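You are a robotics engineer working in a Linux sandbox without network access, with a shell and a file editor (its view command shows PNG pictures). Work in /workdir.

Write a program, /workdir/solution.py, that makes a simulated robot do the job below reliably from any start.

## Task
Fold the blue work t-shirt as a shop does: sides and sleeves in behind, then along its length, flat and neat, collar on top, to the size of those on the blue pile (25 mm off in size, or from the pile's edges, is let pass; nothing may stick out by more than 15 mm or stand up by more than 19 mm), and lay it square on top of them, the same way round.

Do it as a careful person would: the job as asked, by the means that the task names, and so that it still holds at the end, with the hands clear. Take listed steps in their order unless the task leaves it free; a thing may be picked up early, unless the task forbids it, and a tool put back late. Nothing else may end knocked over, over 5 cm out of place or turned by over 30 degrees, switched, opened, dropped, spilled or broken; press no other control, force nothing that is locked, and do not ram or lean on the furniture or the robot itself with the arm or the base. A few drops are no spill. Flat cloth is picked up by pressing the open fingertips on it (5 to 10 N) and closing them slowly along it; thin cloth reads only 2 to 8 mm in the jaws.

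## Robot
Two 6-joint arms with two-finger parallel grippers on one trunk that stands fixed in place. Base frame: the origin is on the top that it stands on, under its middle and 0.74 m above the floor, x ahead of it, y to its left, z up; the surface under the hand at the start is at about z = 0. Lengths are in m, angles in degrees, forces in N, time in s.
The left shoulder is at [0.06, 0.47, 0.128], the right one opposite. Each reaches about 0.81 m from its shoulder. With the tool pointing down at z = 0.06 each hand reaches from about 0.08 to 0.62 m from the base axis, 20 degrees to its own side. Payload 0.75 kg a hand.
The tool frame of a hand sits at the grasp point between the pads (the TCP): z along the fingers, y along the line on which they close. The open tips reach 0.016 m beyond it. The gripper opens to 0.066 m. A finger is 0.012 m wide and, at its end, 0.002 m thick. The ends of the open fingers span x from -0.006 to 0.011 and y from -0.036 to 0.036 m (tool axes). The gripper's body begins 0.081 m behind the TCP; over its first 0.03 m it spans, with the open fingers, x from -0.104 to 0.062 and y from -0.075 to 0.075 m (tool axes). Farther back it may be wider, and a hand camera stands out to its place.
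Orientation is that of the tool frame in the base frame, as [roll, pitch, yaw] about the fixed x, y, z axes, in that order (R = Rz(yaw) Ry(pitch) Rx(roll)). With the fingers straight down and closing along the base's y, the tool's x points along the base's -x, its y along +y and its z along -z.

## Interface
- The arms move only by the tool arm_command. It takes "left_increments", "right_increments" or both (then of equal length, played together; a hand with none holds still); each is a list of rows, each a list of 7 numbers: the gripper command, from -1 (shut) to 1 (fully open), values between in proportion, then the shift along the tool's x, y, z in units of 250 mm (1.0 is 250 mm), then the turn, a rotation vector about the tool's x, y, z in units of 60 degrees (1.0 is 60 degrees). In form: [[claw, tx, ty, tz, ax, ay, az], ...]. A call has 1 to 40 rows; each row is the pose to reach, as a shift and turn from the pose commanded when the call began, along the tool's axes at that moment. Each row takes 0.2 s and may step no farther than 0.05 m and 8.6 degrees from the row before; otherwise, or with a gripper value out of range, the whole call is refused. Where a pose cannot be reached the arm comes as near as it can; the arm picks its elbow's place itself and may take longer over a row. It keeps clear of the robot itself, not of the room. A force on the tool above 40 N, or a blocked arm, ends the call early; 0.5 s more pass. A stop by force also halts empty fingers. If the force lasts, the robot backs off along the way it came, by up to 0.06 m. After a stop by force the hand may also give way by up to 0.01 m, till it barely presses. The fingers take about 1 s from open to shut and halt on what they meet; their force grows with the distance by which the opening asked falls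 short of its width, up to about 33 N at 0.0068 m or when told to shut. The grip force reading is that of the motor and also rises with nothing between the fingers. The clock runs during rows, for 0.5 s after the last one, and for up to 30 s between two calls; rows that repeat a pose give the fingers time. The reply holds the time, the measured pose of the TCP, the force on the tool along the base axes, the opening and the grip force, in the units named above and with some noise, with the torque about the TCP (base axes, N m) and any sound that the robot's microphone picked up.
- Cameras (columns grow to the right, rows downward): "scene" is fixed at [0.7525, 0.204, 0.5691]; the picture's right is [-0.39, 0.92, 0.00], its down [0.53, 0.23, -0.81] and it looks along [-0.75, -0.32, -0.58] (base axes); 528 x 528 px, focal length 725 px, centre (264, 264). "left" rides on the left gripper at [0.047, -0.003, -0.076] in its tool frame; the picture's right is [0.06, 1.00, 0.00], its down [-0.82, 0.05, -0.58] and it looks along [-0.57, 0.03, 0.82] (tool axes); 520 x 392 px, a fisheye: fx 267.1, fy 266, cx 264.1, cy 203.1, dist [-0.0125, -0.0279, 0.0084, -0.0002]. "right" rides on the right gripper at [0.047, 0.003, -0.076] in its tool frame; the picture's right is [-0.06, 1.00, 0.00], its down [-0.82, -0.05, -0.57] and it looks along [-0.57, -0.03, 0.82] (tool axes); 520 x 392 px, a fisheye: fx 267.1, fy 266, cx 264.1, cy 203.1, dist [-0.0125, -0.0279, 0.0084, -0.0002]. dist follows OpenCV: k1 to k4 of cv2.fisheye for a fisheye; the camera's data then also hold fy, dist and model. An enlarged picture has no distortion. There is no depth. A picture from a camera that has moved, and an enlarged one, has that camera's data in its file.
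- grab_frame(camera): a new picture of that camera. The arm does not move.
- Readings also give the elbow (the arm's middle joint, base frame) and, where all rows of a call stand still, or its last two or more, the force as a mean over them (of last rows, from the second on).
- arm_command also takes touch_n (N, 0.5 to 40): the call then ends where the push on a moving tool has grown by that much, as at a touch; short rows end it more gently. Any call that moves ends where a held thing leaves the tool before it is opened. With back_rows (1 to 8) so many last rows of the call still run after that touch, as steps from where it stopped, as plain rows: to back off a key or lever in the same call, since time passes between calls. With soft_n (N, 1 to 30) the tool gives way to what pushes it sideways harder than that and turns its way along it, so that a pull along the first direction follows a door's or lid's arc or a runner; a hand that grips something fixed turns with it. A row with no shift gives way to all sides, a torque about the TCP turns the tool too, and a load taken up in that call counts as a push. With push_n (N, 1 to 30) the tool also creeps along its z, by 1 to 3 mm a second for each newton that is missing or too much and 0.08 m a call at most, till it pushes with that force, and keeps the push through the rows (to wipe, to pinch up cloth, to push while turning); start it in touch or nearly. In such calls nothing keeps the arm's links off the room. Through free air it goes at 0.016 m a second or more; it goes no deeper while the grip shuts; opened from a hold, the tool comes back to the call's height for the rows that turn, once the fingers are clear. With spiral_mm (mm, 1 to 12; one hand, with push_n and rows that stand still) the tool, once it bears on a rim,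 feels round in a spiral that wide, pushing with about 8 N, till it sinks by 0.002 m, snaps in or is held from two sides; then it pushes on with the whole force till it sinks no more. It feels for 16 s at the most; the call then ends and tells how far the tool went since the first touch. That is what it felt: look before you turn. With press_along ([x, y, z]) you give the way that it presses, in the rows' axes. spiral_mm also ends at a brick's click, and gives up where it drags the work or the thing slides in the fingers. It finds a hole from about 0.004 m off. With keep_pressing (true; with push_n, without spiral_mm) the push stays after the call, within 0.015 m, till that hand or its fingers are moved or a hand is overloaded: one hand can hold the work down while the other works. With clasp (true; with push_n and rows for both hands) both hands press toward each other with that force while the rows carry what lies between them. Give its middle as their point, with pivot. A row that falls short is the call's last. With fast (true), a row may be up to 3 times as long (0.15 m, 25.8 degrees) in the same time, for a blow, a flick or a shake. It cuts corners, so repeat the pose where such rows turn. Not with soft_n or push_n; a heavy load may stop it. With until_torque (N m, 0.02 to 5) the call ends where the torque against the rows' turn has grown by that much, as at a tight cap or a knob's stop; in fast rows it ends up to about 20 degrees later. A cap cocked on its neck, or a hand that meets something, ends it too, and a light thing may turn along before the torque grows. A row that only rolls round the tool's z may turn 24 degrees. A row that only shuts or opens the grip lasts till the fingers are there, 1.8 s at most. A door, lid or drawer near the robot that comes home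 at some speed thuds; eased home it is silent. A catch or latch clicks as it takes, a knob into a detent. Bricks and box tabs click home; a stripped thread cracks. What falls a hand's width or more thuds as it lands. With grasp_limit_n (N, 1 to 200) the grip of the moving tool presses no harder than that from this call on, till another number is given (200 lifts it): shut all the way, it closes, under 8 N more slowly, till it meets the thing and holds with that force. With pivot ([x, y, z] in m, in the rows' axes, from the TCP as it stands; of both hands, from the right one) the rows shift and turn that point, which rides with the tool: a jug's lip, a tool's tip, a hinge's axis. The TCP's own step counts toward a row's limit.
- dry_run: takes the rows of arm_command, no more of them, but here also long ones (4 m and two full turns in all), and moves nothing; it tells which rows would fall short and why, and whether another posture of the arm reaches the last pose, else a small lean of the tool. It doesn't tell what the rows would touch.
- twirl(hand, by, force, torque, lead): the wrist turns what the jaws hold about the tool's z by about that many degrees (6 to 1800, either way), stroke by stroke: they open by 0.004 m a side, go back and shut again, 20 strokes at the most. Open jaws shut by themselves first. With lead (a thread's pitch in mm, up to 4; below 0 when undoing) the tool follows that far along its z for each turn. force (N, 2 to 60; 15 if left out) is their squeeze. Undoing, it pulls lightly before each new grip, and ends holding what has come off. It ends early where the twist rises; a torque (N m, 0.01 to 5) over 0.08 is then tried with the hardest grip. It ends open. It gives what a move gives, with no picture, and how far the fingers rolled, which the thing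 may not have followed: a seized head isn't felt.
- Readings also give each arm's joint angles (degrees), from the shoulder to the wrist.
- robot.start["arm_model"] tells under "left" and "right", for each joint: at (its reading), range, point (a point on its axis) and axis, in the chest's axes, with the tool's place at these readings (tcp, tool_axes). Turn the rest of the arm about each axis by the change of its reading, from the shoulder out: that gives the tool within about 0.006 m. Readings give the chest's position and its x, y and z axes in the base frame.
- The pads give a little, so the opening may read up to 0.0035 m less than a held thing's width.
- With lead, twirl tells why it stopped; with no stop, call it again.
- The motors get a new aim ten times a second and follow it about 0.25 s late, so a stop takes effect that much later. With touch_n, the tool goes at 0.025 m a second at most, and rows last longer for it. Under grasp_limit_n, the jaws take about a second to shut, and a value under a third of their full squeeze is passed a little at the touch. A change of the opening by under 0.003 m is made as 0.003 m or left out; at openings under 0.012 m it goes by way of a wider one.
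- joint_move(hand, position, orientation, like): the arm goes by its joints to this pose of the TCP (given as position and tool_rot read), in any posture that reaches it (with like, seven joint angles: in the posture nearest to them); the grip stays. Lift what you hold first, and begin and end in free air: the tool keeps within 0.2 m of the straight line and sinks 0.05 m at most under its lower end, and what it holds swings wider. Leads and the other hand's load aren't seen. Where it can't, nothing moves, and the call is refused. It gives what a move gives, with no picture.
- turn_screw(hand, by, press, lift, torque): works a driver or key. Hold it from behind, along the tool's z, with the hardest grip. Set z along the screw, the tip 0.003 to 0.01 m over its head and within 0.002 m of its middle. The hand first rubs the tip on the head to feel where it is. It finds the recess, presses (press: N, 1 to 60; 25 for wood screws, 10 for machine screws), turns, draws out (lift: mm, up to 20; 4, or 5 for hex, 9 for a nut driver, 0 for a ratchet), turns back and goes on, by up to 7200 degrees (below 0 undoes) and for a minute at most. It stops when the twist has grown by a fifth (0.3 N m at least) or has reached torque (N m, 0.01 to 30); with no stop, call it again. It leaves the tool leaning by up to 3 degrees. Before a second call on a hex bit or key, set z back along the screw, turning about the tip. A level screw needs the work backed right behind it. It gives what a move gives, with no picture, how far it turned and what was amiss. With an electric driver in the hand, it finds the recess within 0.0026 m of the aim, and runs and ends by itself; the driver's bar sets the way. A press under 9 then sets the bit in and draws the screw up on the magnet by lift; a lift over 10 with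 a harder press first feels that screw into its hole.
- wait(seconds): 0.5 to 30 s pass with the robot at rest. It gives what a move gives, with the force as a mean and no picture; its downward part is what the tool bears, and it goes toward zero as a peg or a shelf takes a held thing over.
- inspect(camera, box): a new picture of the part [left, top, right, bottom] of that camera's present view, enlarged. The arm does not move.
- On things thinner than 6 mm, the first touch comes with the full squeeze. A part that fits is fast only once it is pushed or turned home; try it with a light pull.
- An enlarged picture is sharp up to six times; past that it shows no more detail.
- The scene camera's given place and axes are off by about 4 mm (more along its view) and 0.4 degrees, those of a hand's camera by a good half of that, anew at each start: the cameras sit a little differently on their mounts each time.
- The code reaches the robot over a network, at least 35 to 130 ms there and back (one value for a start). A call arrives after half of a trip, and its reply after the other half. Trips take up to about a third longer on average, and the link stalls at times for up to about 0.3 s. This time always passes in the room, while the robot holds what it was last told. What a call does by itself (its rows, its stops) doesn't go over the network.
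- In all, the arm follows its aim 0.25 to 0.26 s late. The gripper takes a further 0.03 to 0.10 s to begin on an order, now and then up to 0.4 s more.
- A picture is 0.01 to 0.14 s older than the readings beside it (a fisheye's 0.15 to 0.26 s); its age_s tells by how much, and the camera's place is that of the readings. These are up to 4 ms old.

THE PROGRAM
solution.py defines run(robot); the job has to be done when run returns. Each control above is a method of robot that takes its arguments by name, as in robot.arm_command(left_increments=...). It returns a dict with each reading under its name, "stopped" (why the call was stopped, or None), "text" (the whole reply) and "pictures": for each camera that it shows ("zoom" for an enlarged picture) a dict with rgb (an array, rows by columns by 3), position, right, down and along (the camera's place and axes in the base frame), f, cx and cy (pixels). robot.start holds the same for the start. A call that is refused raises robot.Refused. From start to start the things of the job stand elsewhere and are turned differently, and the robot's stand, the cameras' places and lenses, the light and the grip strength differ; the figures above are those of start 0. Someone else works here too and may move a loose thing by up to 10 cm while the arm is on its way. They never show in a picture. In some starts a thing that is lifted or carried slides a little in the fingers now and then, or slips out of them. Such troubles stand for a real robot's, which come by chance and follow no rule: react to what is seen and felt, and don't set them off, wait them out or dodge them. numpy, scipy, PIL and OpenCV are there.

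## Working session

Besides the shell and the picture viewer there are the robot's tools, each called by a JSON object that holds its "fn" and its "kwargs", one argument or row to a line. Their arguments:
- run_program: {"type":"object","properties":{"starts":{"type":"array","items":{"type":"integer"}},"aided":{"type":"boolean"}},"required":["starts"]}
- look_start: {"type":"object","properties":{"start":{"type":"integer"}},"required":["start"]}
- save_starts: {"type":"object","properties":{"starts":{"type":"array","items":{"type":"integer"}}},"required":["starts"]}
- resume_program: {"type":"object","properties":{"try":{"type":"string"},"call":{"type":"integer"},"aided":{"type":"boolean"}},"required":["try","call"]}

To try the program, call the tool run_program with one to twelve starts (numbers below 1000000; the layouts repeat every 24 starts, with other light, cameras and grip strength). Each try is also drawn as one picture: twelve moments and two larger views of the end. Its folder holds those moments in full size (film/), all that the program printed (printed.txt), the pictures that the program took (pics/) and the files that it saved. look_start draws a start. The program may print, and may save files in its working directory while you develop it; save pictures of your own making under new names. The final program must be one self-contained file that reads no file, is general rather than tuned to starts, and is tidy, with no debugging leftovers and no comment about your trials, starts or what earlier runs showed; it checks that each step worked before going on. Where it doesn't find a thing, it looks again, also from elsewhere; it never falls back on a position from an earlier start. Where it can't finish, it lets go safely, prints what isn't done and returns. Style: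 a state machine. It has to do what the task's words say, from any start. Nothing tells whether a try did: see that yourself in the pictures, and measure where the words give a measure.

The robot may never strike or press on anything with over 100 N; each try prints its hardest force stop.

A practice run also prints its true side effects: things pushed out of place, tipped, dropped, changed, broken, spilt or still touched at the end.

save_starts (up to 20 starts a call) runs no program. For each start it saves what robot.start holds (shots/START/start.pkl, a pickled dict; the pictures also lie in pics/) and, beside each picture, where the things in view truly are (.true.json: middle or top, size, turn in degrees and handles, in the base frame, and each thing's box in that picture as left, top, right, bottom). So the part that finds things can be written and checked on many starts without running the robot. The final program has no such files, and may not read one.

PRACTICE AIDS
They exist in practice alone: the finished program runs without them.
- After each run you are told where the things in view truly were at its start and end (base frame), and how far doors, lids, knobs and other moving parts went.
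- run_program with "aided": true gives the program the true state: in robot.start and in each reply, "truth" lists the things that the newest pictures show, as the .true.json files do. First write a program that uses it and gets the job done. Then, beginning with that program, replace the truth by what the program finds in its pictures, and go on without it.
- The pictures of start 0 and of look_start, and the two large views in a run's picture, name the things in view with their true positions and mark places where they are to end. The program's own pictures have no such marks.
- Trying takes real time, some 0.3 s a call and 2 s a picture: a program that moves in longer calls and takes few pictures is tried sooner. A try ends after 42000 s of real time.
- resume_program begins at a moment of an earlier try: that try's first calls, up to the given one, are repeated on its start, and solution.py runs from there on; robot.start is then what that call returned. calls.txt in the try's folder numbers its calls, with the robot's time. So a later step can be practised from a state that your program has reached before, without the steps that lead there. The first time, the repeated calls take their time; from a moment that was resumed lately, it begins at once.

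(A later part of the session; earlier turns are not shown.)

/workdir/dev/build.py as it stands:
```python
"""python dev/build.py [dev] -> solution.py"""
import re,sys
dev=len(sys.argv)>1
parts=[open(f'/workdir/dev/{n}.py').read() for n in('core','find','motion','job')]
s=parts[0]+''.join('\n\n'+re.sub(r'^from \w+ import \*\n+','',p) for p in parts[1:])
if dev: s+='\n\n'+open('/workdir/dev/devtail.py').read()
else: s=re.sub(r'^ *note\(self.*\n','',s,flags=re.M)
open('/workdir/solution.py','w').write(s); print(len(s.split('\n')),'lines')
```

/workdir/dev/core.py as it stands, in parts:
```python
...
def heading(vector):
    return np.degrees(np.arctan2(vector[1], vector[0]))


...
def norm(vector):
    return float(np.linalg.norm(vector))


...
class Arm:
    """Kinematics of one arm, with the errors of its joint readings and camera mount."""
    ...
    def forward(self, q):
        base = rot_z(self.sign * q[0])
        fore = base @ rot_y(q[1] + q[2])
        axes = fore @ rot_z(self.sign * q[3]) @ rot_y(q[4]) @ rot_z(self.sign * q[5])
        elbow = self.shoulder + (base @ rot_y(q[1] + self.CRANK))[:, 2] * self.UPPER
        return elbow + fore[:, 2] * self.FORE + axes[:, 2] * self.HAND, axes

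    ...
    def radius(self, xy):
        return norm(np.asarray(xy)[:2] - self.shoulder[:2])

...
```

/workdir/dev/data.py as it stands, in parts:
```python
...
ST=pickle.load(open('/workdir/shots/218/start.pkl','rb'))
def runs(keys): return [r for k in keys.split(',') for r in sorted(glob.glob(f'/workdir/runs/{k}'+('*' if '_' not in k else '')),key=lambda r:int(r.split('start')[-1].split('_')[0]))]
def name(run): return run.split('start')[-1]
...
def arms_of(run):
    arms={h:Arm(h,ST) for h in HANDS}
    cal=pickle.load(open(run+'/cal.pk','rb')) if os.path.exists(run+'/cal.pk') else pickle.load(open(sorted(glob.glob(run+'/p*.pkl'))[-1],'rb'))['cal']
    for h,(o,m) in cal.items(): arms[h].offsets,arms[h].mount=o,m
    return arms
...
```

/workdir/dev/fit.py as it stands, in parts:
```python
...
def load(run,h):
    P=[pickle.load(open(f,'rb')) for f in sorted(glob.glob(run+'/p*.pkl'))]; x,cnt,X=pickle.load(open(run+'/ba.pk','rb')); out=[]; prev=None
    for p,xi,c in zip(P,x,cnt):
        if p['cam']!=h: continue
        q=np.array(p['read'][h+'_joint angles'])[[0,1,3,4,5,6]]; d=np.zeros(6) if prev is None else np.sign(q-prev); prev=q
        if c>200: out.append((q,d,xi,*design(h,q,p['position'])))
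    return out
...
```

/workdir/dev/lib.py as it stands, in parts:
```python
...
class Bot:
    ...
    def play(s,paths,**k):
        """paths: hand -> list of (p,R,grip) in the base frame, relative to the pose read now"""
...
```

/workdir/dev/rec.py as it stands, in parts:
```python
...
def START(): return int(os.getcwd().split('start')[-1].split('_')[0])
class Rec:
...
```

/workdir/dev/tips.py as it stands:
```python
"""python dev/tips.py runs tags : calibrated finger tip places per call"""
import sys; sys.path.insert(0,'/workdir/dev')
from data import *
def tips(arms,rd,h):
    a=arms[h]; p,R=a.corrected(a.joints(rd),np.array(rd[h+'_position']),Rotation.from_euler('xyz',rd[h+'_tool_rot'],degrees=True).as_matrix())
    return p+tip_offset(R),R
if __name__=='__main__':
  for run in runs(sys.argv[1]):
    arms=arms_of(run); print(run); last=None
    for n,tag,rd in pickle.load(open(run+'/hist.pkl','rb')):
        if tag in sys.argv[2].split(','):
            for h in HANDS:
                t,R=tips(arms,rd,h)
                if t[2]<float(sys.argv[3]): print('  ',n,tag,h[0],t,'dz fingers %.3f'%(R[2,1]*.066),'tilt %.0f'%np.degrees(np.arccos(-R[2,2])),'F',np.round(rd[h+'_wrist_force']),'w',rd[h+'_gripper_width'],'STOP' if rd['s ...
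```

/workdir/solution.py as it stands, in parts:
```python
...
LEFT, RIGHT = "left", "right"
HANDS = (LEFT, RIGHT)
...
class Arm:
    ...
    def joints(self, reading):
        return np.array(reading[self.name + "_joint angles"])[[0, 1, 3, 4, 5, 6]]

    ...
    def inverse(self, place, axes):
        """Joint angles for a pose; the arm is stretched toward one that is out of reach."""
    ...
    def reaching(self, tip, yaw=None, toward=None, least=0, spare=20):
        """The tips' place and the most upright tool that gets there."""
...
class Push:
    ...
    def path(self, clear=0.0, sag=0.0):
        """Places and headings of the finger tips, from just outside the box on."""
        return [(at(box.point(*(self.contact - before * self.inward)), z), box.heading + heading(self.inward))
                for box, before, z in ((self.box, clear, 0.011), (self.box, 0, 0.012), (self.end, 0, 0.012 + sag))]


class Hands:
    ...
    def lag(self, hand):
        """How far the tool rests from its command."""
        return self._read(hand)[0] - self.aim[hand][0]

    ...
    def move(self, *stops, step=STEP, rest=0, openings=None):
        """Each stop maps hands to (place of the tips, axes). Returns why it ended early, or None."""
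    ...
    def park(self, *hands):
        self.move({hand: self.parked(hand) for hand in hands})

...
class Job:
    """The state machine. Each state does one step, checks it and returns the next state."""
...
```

View /workdir/viz/s.png

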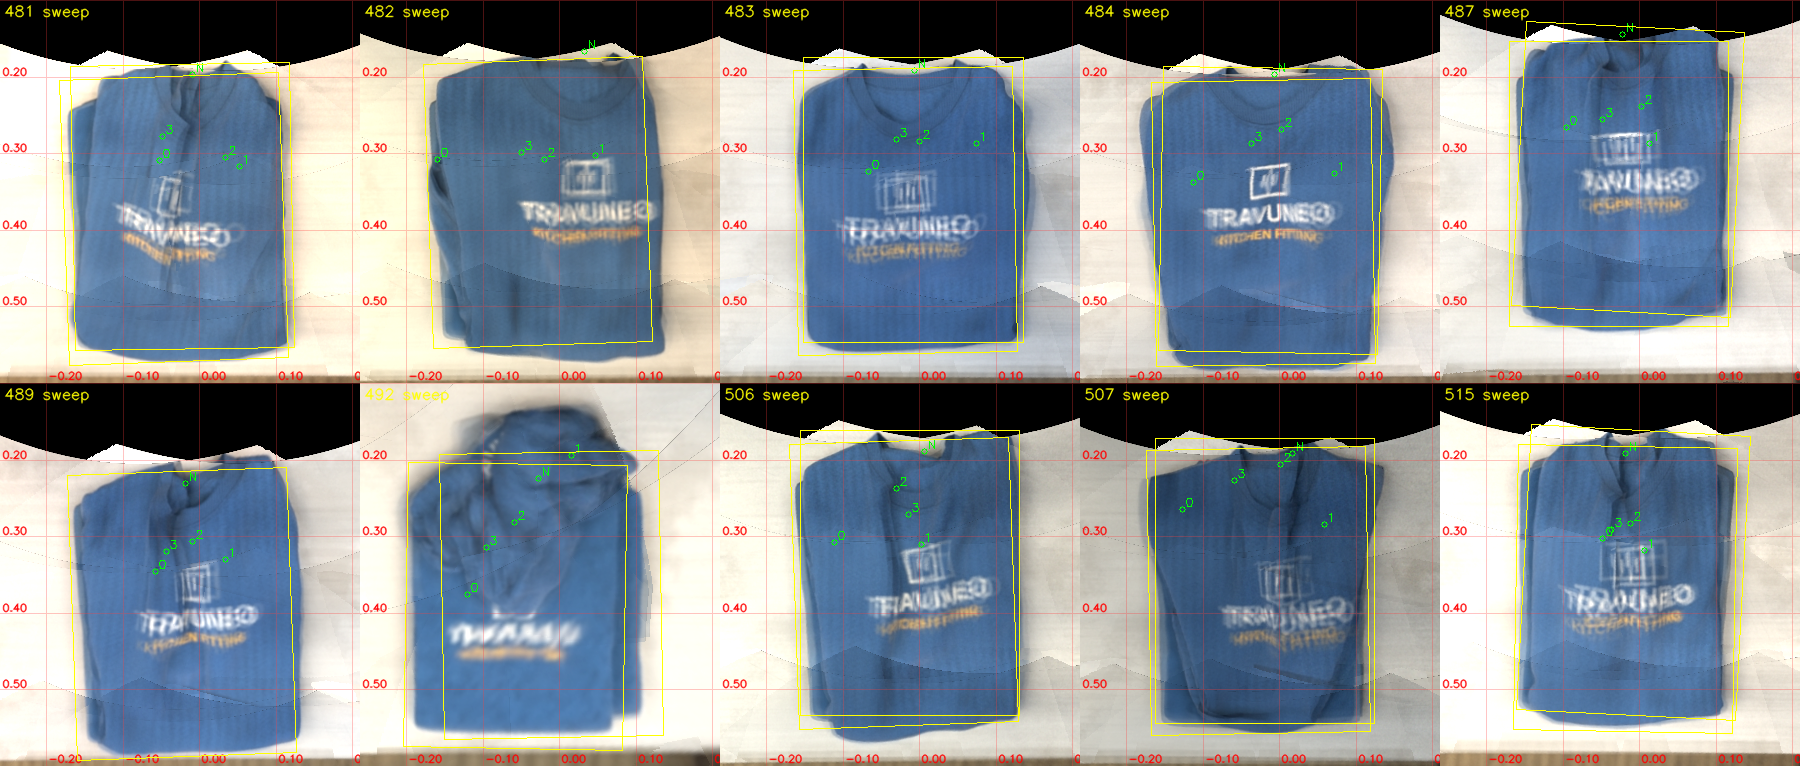

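```bash
cd /workdir && grep -A2 '## push\|## plan\|## pile' runs/031_start622/log.txt | grep '##\|slabs' | cut -c1-200; python - <<'E'
import sys; sys.path.insert(0,'/workdir/dev')
from tips import *
for r,n in(('606',131),('616',141)):
    run='/workdir/runs/031_start'+r; H=pickle.load(open(run+'/hist.pkl','rb')); rd=[x[2] for x in H if x[0]==n][0]
    print(rd['left_joint angles'],rd['right_joint angles'],rd['chest position'],arms_of(run)['left'].offsets)
print(ST['arm_model']['left']['range'])
E
grep -c '## plan' runs/031_*/log.txt
python dev/build.py dev && cat >> solution.py <<'E'

def run(robot):
    import re,glob
    robot=Rec(robot); job=Job(robot); H=job.hands; robot.hands=H; D=[]; play=H._play
    def spy(rows):
        before=dict(H.aim); r=play(rows)
        for h in rows[0]:
            a=H.arm[h]; D.append((h,np.array([a.inverse(*x[h]) for x in [before]+rows]),a.joints(H.reading),H.lag(h),r,tag))
        return r
    H._play=spy; tag='x'; H.park(*HANDS); rng=np.random.default_rng(START())
    for i in range(26):
        h=LEFT if i<18 else RIGHT; way=rng.choice([-1,1]) if h==LEFT else 1
        if i==18: H.park(LEFT)
        y0=(rng.uniform(.2,.55) if way<0 else rng.uniform(-.05,.3)) if h==LEFT else rng.uniform(-.22,0); L=rng.uniform(.04,.3); y1=y0+way*L
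        if h==RIGHT: y1=min(y1,.13)
        x0=rng.uniform(.3,.46); yaw=90*way+rng.uniform(-8,8); P=lambda y,z:{h:H.arm[h].reaching((x0,y,z),yaw,yaw,22)}
        tag='hover'; H.move(P(y0,.24),P(y0,.16)); tag='push'; H.move(P(y0,.135),P(y1,.135),step=.018,rest=1); tag='up'; H.move(P(y1,.24))
    pickle.dump(D,open('fric.pk','wb'))
E
```

```text
## pile {'centre': [0.351, 0.536], 'heading': -0.001, 'length': 0.359, 'width': 0.286} -0.616
## pick_up
## push [0.351 0.535] -0.11 [0.379 0.235] 0
   slabs ([0.356, 0.535, 0.029], 90.0) ([0.339, 0.531, 0.009], 87.0)
## plan [0.378 0.236] -0.629
## push [0.375 0.244] 1.098 [ 0.375 -0.025] 0
   slabs ([0.379, 0.241, 0.029], 91.0) ([0.361, 0.25, 0.009], 89.0)
## plan [ 0.375 -0.025] -0.694
## push [ 0.385 -0.016] 1.889 [0.373 0.284] -0.001
   slabs ([0.39, -0.017, 0.029], 92.0) ([0.373, -0.011, 0.009], 90.0)
## plan [0.373 0.284] 1.284
## push [0.395 0.261] -0.81 [0.363 0.536] -0.001
   slabs ([0.395, 0.269, 0.029], 89.0) ([0.375, 0.261, 0.009], 89.0)
## plan [0.387 0.336] 0.065
## push [0.397 0.342] -7.92 [0.363 0.536] -0.001
   slabs ([0.396, 0.335, 0.029], 88.0) ([0.376, 0.33, 0.009], 88.0)
## plan [0.363 0.536] 0.117
## push [0.403 0.543] -8.373 [0.363 0.536] -0.001
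   slabs ([0.399, 0.537, 0.029], 87.0) ([0.38, 0.533, 0.009], 87.0)
## plan [0.388 0.52 ] 0.007
## push [0.398 0.52 ] 4.939 [0.363 0.536] -0.001
   slabs ([0.398, 0.526, 0.029], 94.0) ([0.379, 0.528, 0.009], 89.0)
## plan [0.382 0.547] -0.066
## push [0.394 0.548] -5.389 [0.363 0.536] -0.001
   slabs ([0.394, 0.547, 0.029], 88.0) ([0.377, 0.551, 0.009], 84.0)
## plan [0.381 0.526] -0.006
## push [0.393 0.521] 5.973 [0.363 0.536] -0.001
   slabs ([0.392, 0.528, 0.029], 95.0) ([0.373, 0.534, 0.009], 89.0)
## plan [0.378 0.545] -0.05
[63.8, 25.9, 0.0, 12.7, 17.0, 110.6, 20.8] [50.0, 18.1, 0.0, 25.4, 5.6, 115.1, -69.2] [0.0, 0.0001, 0.128] [ 1.699  0.819 -0.258 -6.301 -0.203  1.161]
[65.7, 23.9, 0.0, 15.2, 8.7, 113.2, 17.2] [54.0, 15.0, 0.0, 31.1, 2.3, 111.9, -63.4] [-0.0002, -0.0001, 0.1279] [ 0.666 -0.189  0.236 -2.098 -0.039 -4.968]
[[-175.0, 175.0], [-104.0, 70.0], [0.0, 0.0], [2.0, 178.0], [-175.0, 175.0], [-105.0, 126.0], [-175.0, 175.0]]
runs/031_start606/log.txt:3
runs/031_start608/log.txt:5
runs/031_start614/log.txt:7
runs/031_start615/log.txt:6
runs/031_start616/log.txt:3
runs/031_start617/log.txt:3
runs/031_start618/log.txt:5
runs/031_start619/log.txt:8
runs/031_start620/log.txt:7
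runs/031_start621/log.txt:5
runs/031_start622/log.txt:9
runs/031_start623/log.txt:5
1293 lines
```

{"fn": "run_program", "kwargs": {
  "starts": [621,622,484,489],
  "aided": true
}}

```text
start 621: the program ran to its end; ended at 229 s after 80 calls; force stops 0; side effects: none; picture: runs/032_start621/film.png
truly, at the start (base frame, m): blue work t-shirt middle [0.374, 0.018, 0.021], its own corners (two of the hem, then the upper outer ends) [[0.578, 0.22, 0.012], [0.524, 0.065, 0.002], [0.323, -0.164, 0.008], [0.386, 0.091, 0.035]], the middle of its top edge [0.356, -0.182, 0.002], 23% lying open
truly, at the end (base frame, m): blue work t-shirt middle [0.374, 0.018, 0.021], its own corners (two of the hem, then the upper outer ends) [[0.578, 0.22, 0.012], [0.524, 0.065, 0.002], [0.323, -0.164, 0.008], [0.386, 0.091, 0.035]], the middle of its top edge [0.356, -0.182, 0.002], 23% lying open; folded blue work t-shirt middle [0.393, 0.553, 0.029], turned 98.0 degrees; folded blue work t-shirt middle [0.379, 0.538, 0.009], turned 96.0 degrees

start 622: the program ran to its end; ended at 203 s after 80 calls; force stops 0; side effects: none; picture: runs/032_start622/film.png
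truly, at the start (base frame, m): blue work t-shirt middle [0.408, -0.001, 0.021], its own corners (two of the hem, then the upper outer ends) [[0.596, 0.216, 0.012], [0.554, 0.057, 0.002], [0.372, -0.186, 0.008], [0.414, 0.073, 0.035]], the middle of its top edge [0.406, -0.202, 0.002], 23% lying open; folded blue work t-shirt middle [0.356, 0.535, 0.029], turned 90.0 degrees; folded blue work t-shirt middle [0.339, 0.531, 0.009], turned 87.0 degrees
truly, at the end (base frame, m): blue work t-shirt middle [0.408, -0.001, 0.021], its own corners (two of the hem, then the upper outer ends) [[0.596, 0.216, 0.012], [0.554, 0.057, 0.002], [0.372, -0.186, 0.008], [0.414, 0.073, 0.035]], the middle of its top edge [0.406, -0.202, 0.002], 23% lying open; folded blue work t-shirt middle [0.356, 0.535, 0.029], turned 90.0 degrees; folded blue work t-shirt middle [0.339, 0.531, 0.009], turned 87.0 degrees

start 484: the program ran to its end; ended at 213 s after 80 calls; force stops 0; side effects: none; picture: runs/032_start484/film.png
truly, at the start (base frame, m): blue work t-shirt middle [0.377, 0.007, 0.021], its own corners (two of the hem, then the upper outer ends) [[0.539, 0.243, 0.012], [0.516, 0.081, 0.002], [0.361, -0.181, 0.008], [0.374, 0.081, 0.035]], the middle of its top edge [0.396, -0.193, 0.002], 23% lying open; folded blue work t-shirt middle [0.386, 0.565, 0.029], turned 96.0 degrees; folded blue work t-shirt middle [0.372, 0.553, 0.009], turned 93.0 degrees
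truly, at the end (base frame, m): blue work t-shirt middle [0.377, 0.007, 0.021], its own corners (two of the hem, then the upper outer ends) [[0.539, 0.243, 0.012], [0.516, 0.081, 0.002], [0.361, -0.181, 0.008], [0.374, 0.081, 0.035]], the middle of its top edge [0.396, -0.193, 0.002], 23% lying open; folded blue work t-shirt middle [0.386, 0.565, 0.029], turned 96.0 degrees; folded blue work t-shirt middle [0.372, 0.553, 0.009], turned 93.0 degrees

start 489: the program ran to its end; ended at 207 s after 80 calls; force stops 0; side effects: none; picture: runs/032_start489/film.png
truly, at the start (base frame, m): blue work t-shirt middle [0.347, 0.067, 0.021], its own corners (two of the hem, then the upper outer ends) [[0.515, 0.299, 0.012], [0.488, 0.137, 0.002], [0.326, -0.121, 0.008], [0.347, 0.141, 0.035]], the middle of its top edge [0.361, -0.133, 0.002], 23% lying open; folded blue work t-shirt middle [0.376, 0.541, 0.029], turned 92.0 degrees; folded blue work t-shirt middle [0.36, 0.535, 0.009], turned 90.0 degrees
truly, at the end (base frame, m): blue work t-shirt middle [0.347, 0.067, 0.021], its own corners (two of the hem, then the upper outer ends) [[0.515, 0.299, 0.012], [0.488, 0.137, 0.002], [0.326, -0.121, 0.008], [0.347, 0.141, 0.035]], the middle of its top edge [0.361, -0.133, 0.002], 23% lying open; folded blue work t-shirt middle [0.376, 0.541, 0.029], turned 92.0 degrees; folded blue work t-shirt middle [0.36, 0.535, 0.009], turned 90.0 degrees
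```

```bash
cd /workdir && cat > dev/fric.py <<'E'
import sys; sys.path.insert(0,'/workdir/dev')
from data import *
A={h:Arm(h,ST) for h in HANDS}; R=[]
for run in runs('032'):
    for h,Q,q,lag,r,tag in pickle.load(open(run+'/fric.pk','rb')):
        if r: print('short',run,h,tag,Q[-1]); break
        R.append((h,Q,q,lag,tag))
def lastdir(Q,band):
    p=Q[0].copy()
    for q in Q: p=np.clip(p,q-band,q+band)
    return (Q[-1]-p)/band
for j in range(6):
    S=np.array([lastdir(Q,.3)[j] for _,Q,*_ in R]); e=np.array([q[j]-Q[-1,j] for _,Q,q,*_ in R])
    Qs=np.array([Q[-1] for _,Q,*_ in R]); g=np.sin(np.radians({1:Qs[:,1]+11,2:Qs[:,1]+Qs[:,2]}.get(j,0*e)))
    X=np.c_[np.ones(len(S)),S,g]; c=np.linalg.lstsq(X,e,rcond=None)[0]; print(j,c,'sd',e.std().round(3),'->',(e-X@c).std().round(3))
for tag in('hover','push','up'):
    for s2 in(-1,1):
        for s3 in(-1,1):
            k=[(A[h].radius(A[h].forward(Q[-1])[0]),lag[2]*1e3) for h,Q,q,lag,t in R if t==tag and np.sign(lastdir(Q,.3)[1])==s2 and np.sign(lastdir(Q,.3)[2])==s3]
            if len(k)>2: k=np.array(k); p=np.polyfit(*k.T,1); print(tag,s2,s3,len(k),'r',k[:,0].min().round(2),k[:,0].max().round(2),'lag at .3,.45,.6',np.polyval(p,[.3,.45,.6]).round(1),'sd',(k[:,1]-np.polyval(p,k[:,0])).std().round(1))
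E
python dev/fric.py
```

```text
short /workdir/runs/032_start484 left hover [ 58.467  52.027  22.793 -15.99  120.604 134.921]
short /workdir/runs/032_start489 left hover [ 61.904  51.015  22.205 -10.796 125.565 151.468]
short /workdir/runs/032_start621 left hover [ 50.114  52.108  22.809 -16.036 120.456 134.734]
short /workdir/runs/032_start622 left hover [ 50.459  49.826  23.198 -15.943 122.653 135.604]
0 [-0.017 -0.058  0.   ] sd 0.173 -> 0.166
1 [ 0.641 -0.576  0.478] sd 0.634 -> 0.359
2 [-5.368 -0.433  4.601] sd 0.654 -> 0.474
3 [-0.061 -0.14   0.   ] sd 0.256 -> 0.226
4 [ 1.098 -0.291  0.   ] sd 0.43 -> 0.317
5 [-0.158  0.023  0.   ] sd 0.432 -> 0.431
hover -1 1 3 r 0.41 0.41 lag at .3,.45,.6 [-211.2   69.7  350.7] sd 1.9
hover 1 1 14 r 0.25 0.47 lag at .3,.45,.6 [7.2 4.2 1.3] sd 1.0
push -1 1 7 r 0.28 0.35 lag at .3,.45,.6 [  1.   -9.2 -19.4] sd 0.5
push 1 -1 10 r 0.34 0.57 lag at .3,.45,.6 [ 1.2 -0.2 -1.6] sd 1.0
up -1 -1 12 r 0.28 0.43 lag at .3,.45,.6 [ -4.  -11.3 -18.6] sd 1.4
up 1 -1 5 r 0.46 0.57 lag at .3,.45,.6 [-19.6  -8.    3.6] sd 2.5
```

```bash
cd /workdir && cat > dev/pushes.py <<'E'
import sys,re; sys.path.insert(0,'/workdir/dev')
from data import *
num=lambda s:[float(x) for x in re.findall(r'-?\d+\.?\d*(?:e-?\d+)?',s)]
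R=[]
for run in runs(sys.argv[1]):
    ev=[]
    for l in open(run+'/log.txt'):
        if l.startswith('## push'): ev.append(('push',num(l)))
        elif l.startswith('## plan'): ev.append(('plan',num(l)))
        elif l.startswith('   slabs'): ev.append(('slabs',num(l)))
    for i,(k,v) in enumerate(ev):
        if k=='push' and len(ev)>i+3 and ev[i+1][0]=='slabs' and len(ev[i+1][1])==8:
            a=ev[i+1][1]; plan=ev[i+2][1]; b=[x[1] for x in ev[i+3:] if x[0]=='slabs']
            if not b or len(b[0])<8: continue
            b=b[0]; d=np.subtract(b[4:6],a[4:6]); p=np.subtract(plan[:2],v[:2]); s=np.sign(p[1])
            if norm(d)<.1: continue
            ang=lambda d:heading(d*s)-90
            R.append((s,ang(d),ang(p),(a[7]+b[7])/2-90,a[7]-90,b[7]-90,v[2],plan[2]))
            if len(sys.argv)>2: print(name(run),'%+d len %.2f dir %5.1f planned %5.1f | low head %3d -> %3d top %3d -> %3d| meas %5.1f plan %5.1f  meas err xy'%(s,norm(d),ang(d),ang(p),a[7]-90,b[7]-90,a[3]-90,b[3]-90,v[2],plan[2]),np.subtract(v[:2],a[:2]))
R=np.array(R)
for s in(-1,1):
    r=R[R[:,0]==s]; X=np.c_[np.ones(len(r)),r[:,2],r[:,3]]; c=np.linalg.lstsq(X,r[:,1],rcond=None)[0]; print(s,len(r),'dir = c, planned, heading',c,(r[:,1]-X@c).std())
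    X=np.c_[np.ones(len(r)),r[:,2],r[:,4],r[:,6],r[:,7]]; c=np.linalg.lstsq(X,r[:,5],rcond=None)[0]; print('   end head = c, planned dir, start, meas, plan',c,(r[:,5]-X@c).std())
E
python dev/pushes.py 031 v; python dev/pushes.py 026,027,031; python - <<'E'
import pickle,numpy as np
W=pickle.load(open('/workdir/dev/worlds.pk','rb'))
for n in sorted(W): print(n,np.round(W[n][0]['centre'],3),round(W[n][0]['heading']),round(W[n][0]['length'],3),round(W[n][0]['width'],3),W[n][2].round(2))
E
```

```text
606 -1 len 0.28 dir   1.2 planned   1.0 | low head   6 ->  -1 top   8 ->   0| meas   7.3 plan  -0.7  meas err xy [0.009 0.007]
606 -1 len 0.17 dir   6.8 planned   0.0 | low head  -1 ->   3 top   0 ->   3| meas  -0.8 plan   0.5  meas err xy [0.007 0.008]
608 -1 len 0.29 dir  -0.8 planned  -3.8 | low head  -5 ->   1 top  -3 ->   3| meas  -3.8 plan  -0.4  meas err xy [ 0.006 -0.001]
608 -1 len 0.12 dir   0.0 planned  -9.1 | low head   1 ->   2 top   3 ->   4| meas   1.5 plan   0.7  meas err xy [0.001 0.002]
608 +1 len 0.29 dir  -5.3 planned  -1.5 | low head   2 ->  -9 top   4 ->  -9| meas   3.4 plan  -3.5  meas err xy [0.001 0.001]
614 -1 len 0.25 dir   9.9 planned   8.0 | low head  -8 ->   0 top  -5 ->   2| meas  -4.9 plan  -0.3  meas err xy [0.01  0.001]
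614 +1 len 0.24 dir   1.2 planned  10.2 | low head   0 -> -13 top   3 -> -14| meas   2.7 plan  -5.8  meas err xy [0.011 0.002]
615 -1 len 0.28 dir   1.0 planned   0.0 | low head  -2 ->   0 top   0 ->   1| meas  -0.5 plan  -1.1  meas err xy [0.004 0.003]
615 -1 len 0.11 dir   8.4 planned   0.0 | low head   0 ->   1 top   1 ->   2| meas  -1.3 plan  -0.6  meas err xy [0.001 0.006]
615 +1 len 0.28 dir  -0.8 planned   2.1 | low head   0 ->  -4 top   1 ->  -5| meas   1.9 plan  -1.8  meas err xy [ 0.001 -0.001]
616 -1 len 0.27 dir   5.1 planned   7.5 | low head   7 ->   0 top  10 ->   1| meas   8.8 plan   0.3  meas err xy [0.004 0.004]
616 -1 len 0.20 dir   2.3 planned  -2.1 | low head   0 ->   2 top   1 ->   1| meas  -1.3 plan  -0.4  meas err xy [0.005 0.009]
617 -1 len 0.30 dir   1.2 planned   0.0 | low head  -7 ->   2 top  -5 ->   3| meas  -5.3 plan   0.9  meas err xy [ 0.002 -0.001]
617 +1 len 0.30 dir  -1.1 planned   1.1 | low head   1 ->  -7 top   1 ->  -8| meas   1.2 plan  -5.2  meas err xy [-0.001  0.002]
618 -1 len 0.29 dir   0.0 planned   0.0 | low head  -6 ->   1 top  -3 ->   2| meas  -3.9 plan   1.1  meas err xy [-0.001 -0.001]
618 -1 len 0.12 dir   3.8 planned  -0.9 | low head   1 ->   0 top   2 ->   1| meas   1.2 plan  -0.6  meas err xy [-0.001  0.   ]
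618 +1 len 0.29 dir  -1.2 planned   1.5 | low head   0 ->  -4 top   1 ->  -6| meas   1.3 plan  -2.4  meas err xy [0. 0.]
619 -1 len 0.29 dir  -2.7 planned   0.2 | low head -13 ->   2 top -11 ->   3| meas -10.4 plan   1.6  meas err xy [0.001 0.   ]
619 -1 len 0.12 dir   5.6 planned   3.8 | low head   2 ->   0 top   3 ->   0| meas   1.0 plan  -0.7  meas err xy [ 0.004 -0.001]
619 +1 len 0.28 dir  -7.0 planned  -0.2 | low head   0 ->  -8 top   0 -> -10| meas   0.4 plan  -5.5  meas err xy [0.005 0.009]
620 -1 len 0.28 dir   1.8 planned   3.8 | low head  -4 ->  -1 top  -1 ->   0| meas  -2.5 plan  -1.0  meas err xy [0.007 0.004]
620 -1 len 0.18 dir   6.1 planned   0.0 | low head  -1 ->   2 top   0 ->   3| meas  -1.3 plan  -0.2  meas err xy [0.008 0.005]
620 +1 len 0.27 dir  -1.7 planned   1.5 | low head  -3 ->  -2 top  -1 ->  -3| meas  -1.0 plan  -1.0  meas err xy [0.008 0.002]
620 +1 len 0.12 dir   3.9 planned  13.6 | low head  -2 ->   5 top  -3 ->   5| meas  -7.4 plan  -0.8  meas err xy [0.009 0.018]
621 -1 len 0.27 dir   0.4 planned  -1.5 | low head   6 ->   2 top   8 ->   3| meas   7.0 plan   1.7  meas err xy [ 0.008 -0.001]
621 -1 len 0.28 dir   0.0 planned  -3.0 | low head   2 ->   0 top   3 ->   2| meas   2.3 plan  -0.7  meas err xy [0.006 0.002]
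621 +1 len 0.27 dir  -2.3 planned  -0.2 | low head   0 ->   5 top   2 ->   4| meas   0.8 plan   5.7  meas err xy [0.005 0.001]
621 +1 len 0.21 dir   5.2 planned   6.4 | low head   5 ->   6 top   5 ->   6| meas   5.5 plan   7.1  meas err xy [0.018 0.002]
622 -1 len 0.28 dir   4.5 planned   5.2 | low head  -3 ->  -1 top   0 ->   1| meas  -0.1 plan  -0.6  meas err xy [-0.005  0.   ]
622 -1 len 0.26 dir   2.6 planned   0.0 | low head  -1 ->   0 top   1 ->   1| meas   1.1 plan  -0.7  meas err xy [-0.004  0.003]
622 +1 len 0.27 dir  -0.4 planned   2.3 | low head   0 ->  -1 top   2 ->  -1| meas   1.9 plan   1.3  meas err xy [-0.005  0.001]
622 +1 len 0.20 dir  -1.1 planned   9.9 | low head  -2 ->  -3 top  -2 ->  -3| meas  -7.9 plan   0.1  meas err xy [0.001 0.007]
623 -1 len 0.21 dir   7.5 planned   6.7 | low head -11 ->   0 top  -9 ->   4| meas -12.2 plan   0.3  meas err xy [ 0.009 -0.006]
623 +1 len 0.21 dir   0.0 planned   7.2 | low head   0 -> -17 top   4 -> -15| meas   3.6 plan  -5.1  meas err xy [0.005 0.001]
-1 21 dir = c, planned, heading [2.795 0.565 0.251] 2.548693082213135
   end head = c, planned dir, start, meas, plan [ 1.027 -0.111  0.244 -0.272  0.876] 0.6449503851963033
1 13 dir = c, planned, heading [-2.111  0.489  0.381] 1.6843426733239888
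   end head = c, planned dir, start, meas, plan [-0.846 -0.237  0.533 -0.874  1.357] 2.6600393934243933
-1 53 dir = c, planned, heading [2.518 0.768 0.212] 2.272127811743851
   end head = c, planned dir, start, meas, plan [ 1.346 -0.188 -0.119 -0.117  1.304] 2.1362012971608557
1 36 dir = c, planned, heading [-2.632  0.594  0.377] 1.7073218504033267
   end head = c, planned dir, start, meas, plan [-3.12   0.097  0.283 -0.542  1.314] 3.1687429107963148
0 [0.388 0.42 ] -2 0.35 0.279 -0.62
1 [0.373 0.449] -1 0.355 0.279 -0.72
2 [0.353 0.247] 13 0.35 0.275 -0.82
3 [0.364 0.294] 12 0.348 0.276 -0.82
4 [0.38  0.566] 5 0.357 0.284 -0.57
5 [0.38  0.601] 6 0.359 0.29 -0.57
6 [0.374 0.456] 9 0.347 0.275 -0.66
7 [0.297 0.236] -8 0.345 0.277 -0.82
8 [0.415 0.385] -5 0.35 0.279 -0.72
9 [0.372 0.544] 1 0.354 0.281 -0.57
10 [0.388 0.451] 1 0.349 0.278 -0.62
11 [0.369 0.306] -19 0.348 0.278 -0.82
12 [0.388 0.527] -4 0.355 0.281 -0.62
13 [0.367 0.327] -10 0.341 0.273 -0.81
14 [0.329 0.229] -5 0.346 0.275 -0.82
17 [0.364 0.29 ] -5 0.349 0.276 -0.82
19 [0.365 0.412] -11 0.346 0.279 -0.66
21 [0.399 0.548] 7 0.355 0.282 -0.62
22 [0.352 0.534] -1 0.357 0.283 -0.62
23 [0.336 0.209] -9 0.346 0.276 -0.82
```

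```bash
cd /workdir && python dev/height.py 031_start608,031_start615,031_start618,031_start619,031_start621,031_start622 sweep 2
```

```text
height pct [0.004 0.014 0.022 0.026 0.034 0.042] conf 0.42462718
height pct [0.    0.012 0.018 0.026 0.046 0.052] conf 0.31077605
height pct [0.002 0.014 0.018 0.02  0.024 0.028] conf 0.49664453
height pct [0.004 0.018 0.024 0.03  0.036 0.038] conf 0.4163042
height pct [0.002 0.012 0.018 0.024 0.028 0.042] conf 0.4908888
height pct [0.006 0.018 0.022 0.026 0.032 0.034] conf 0.4923815
```

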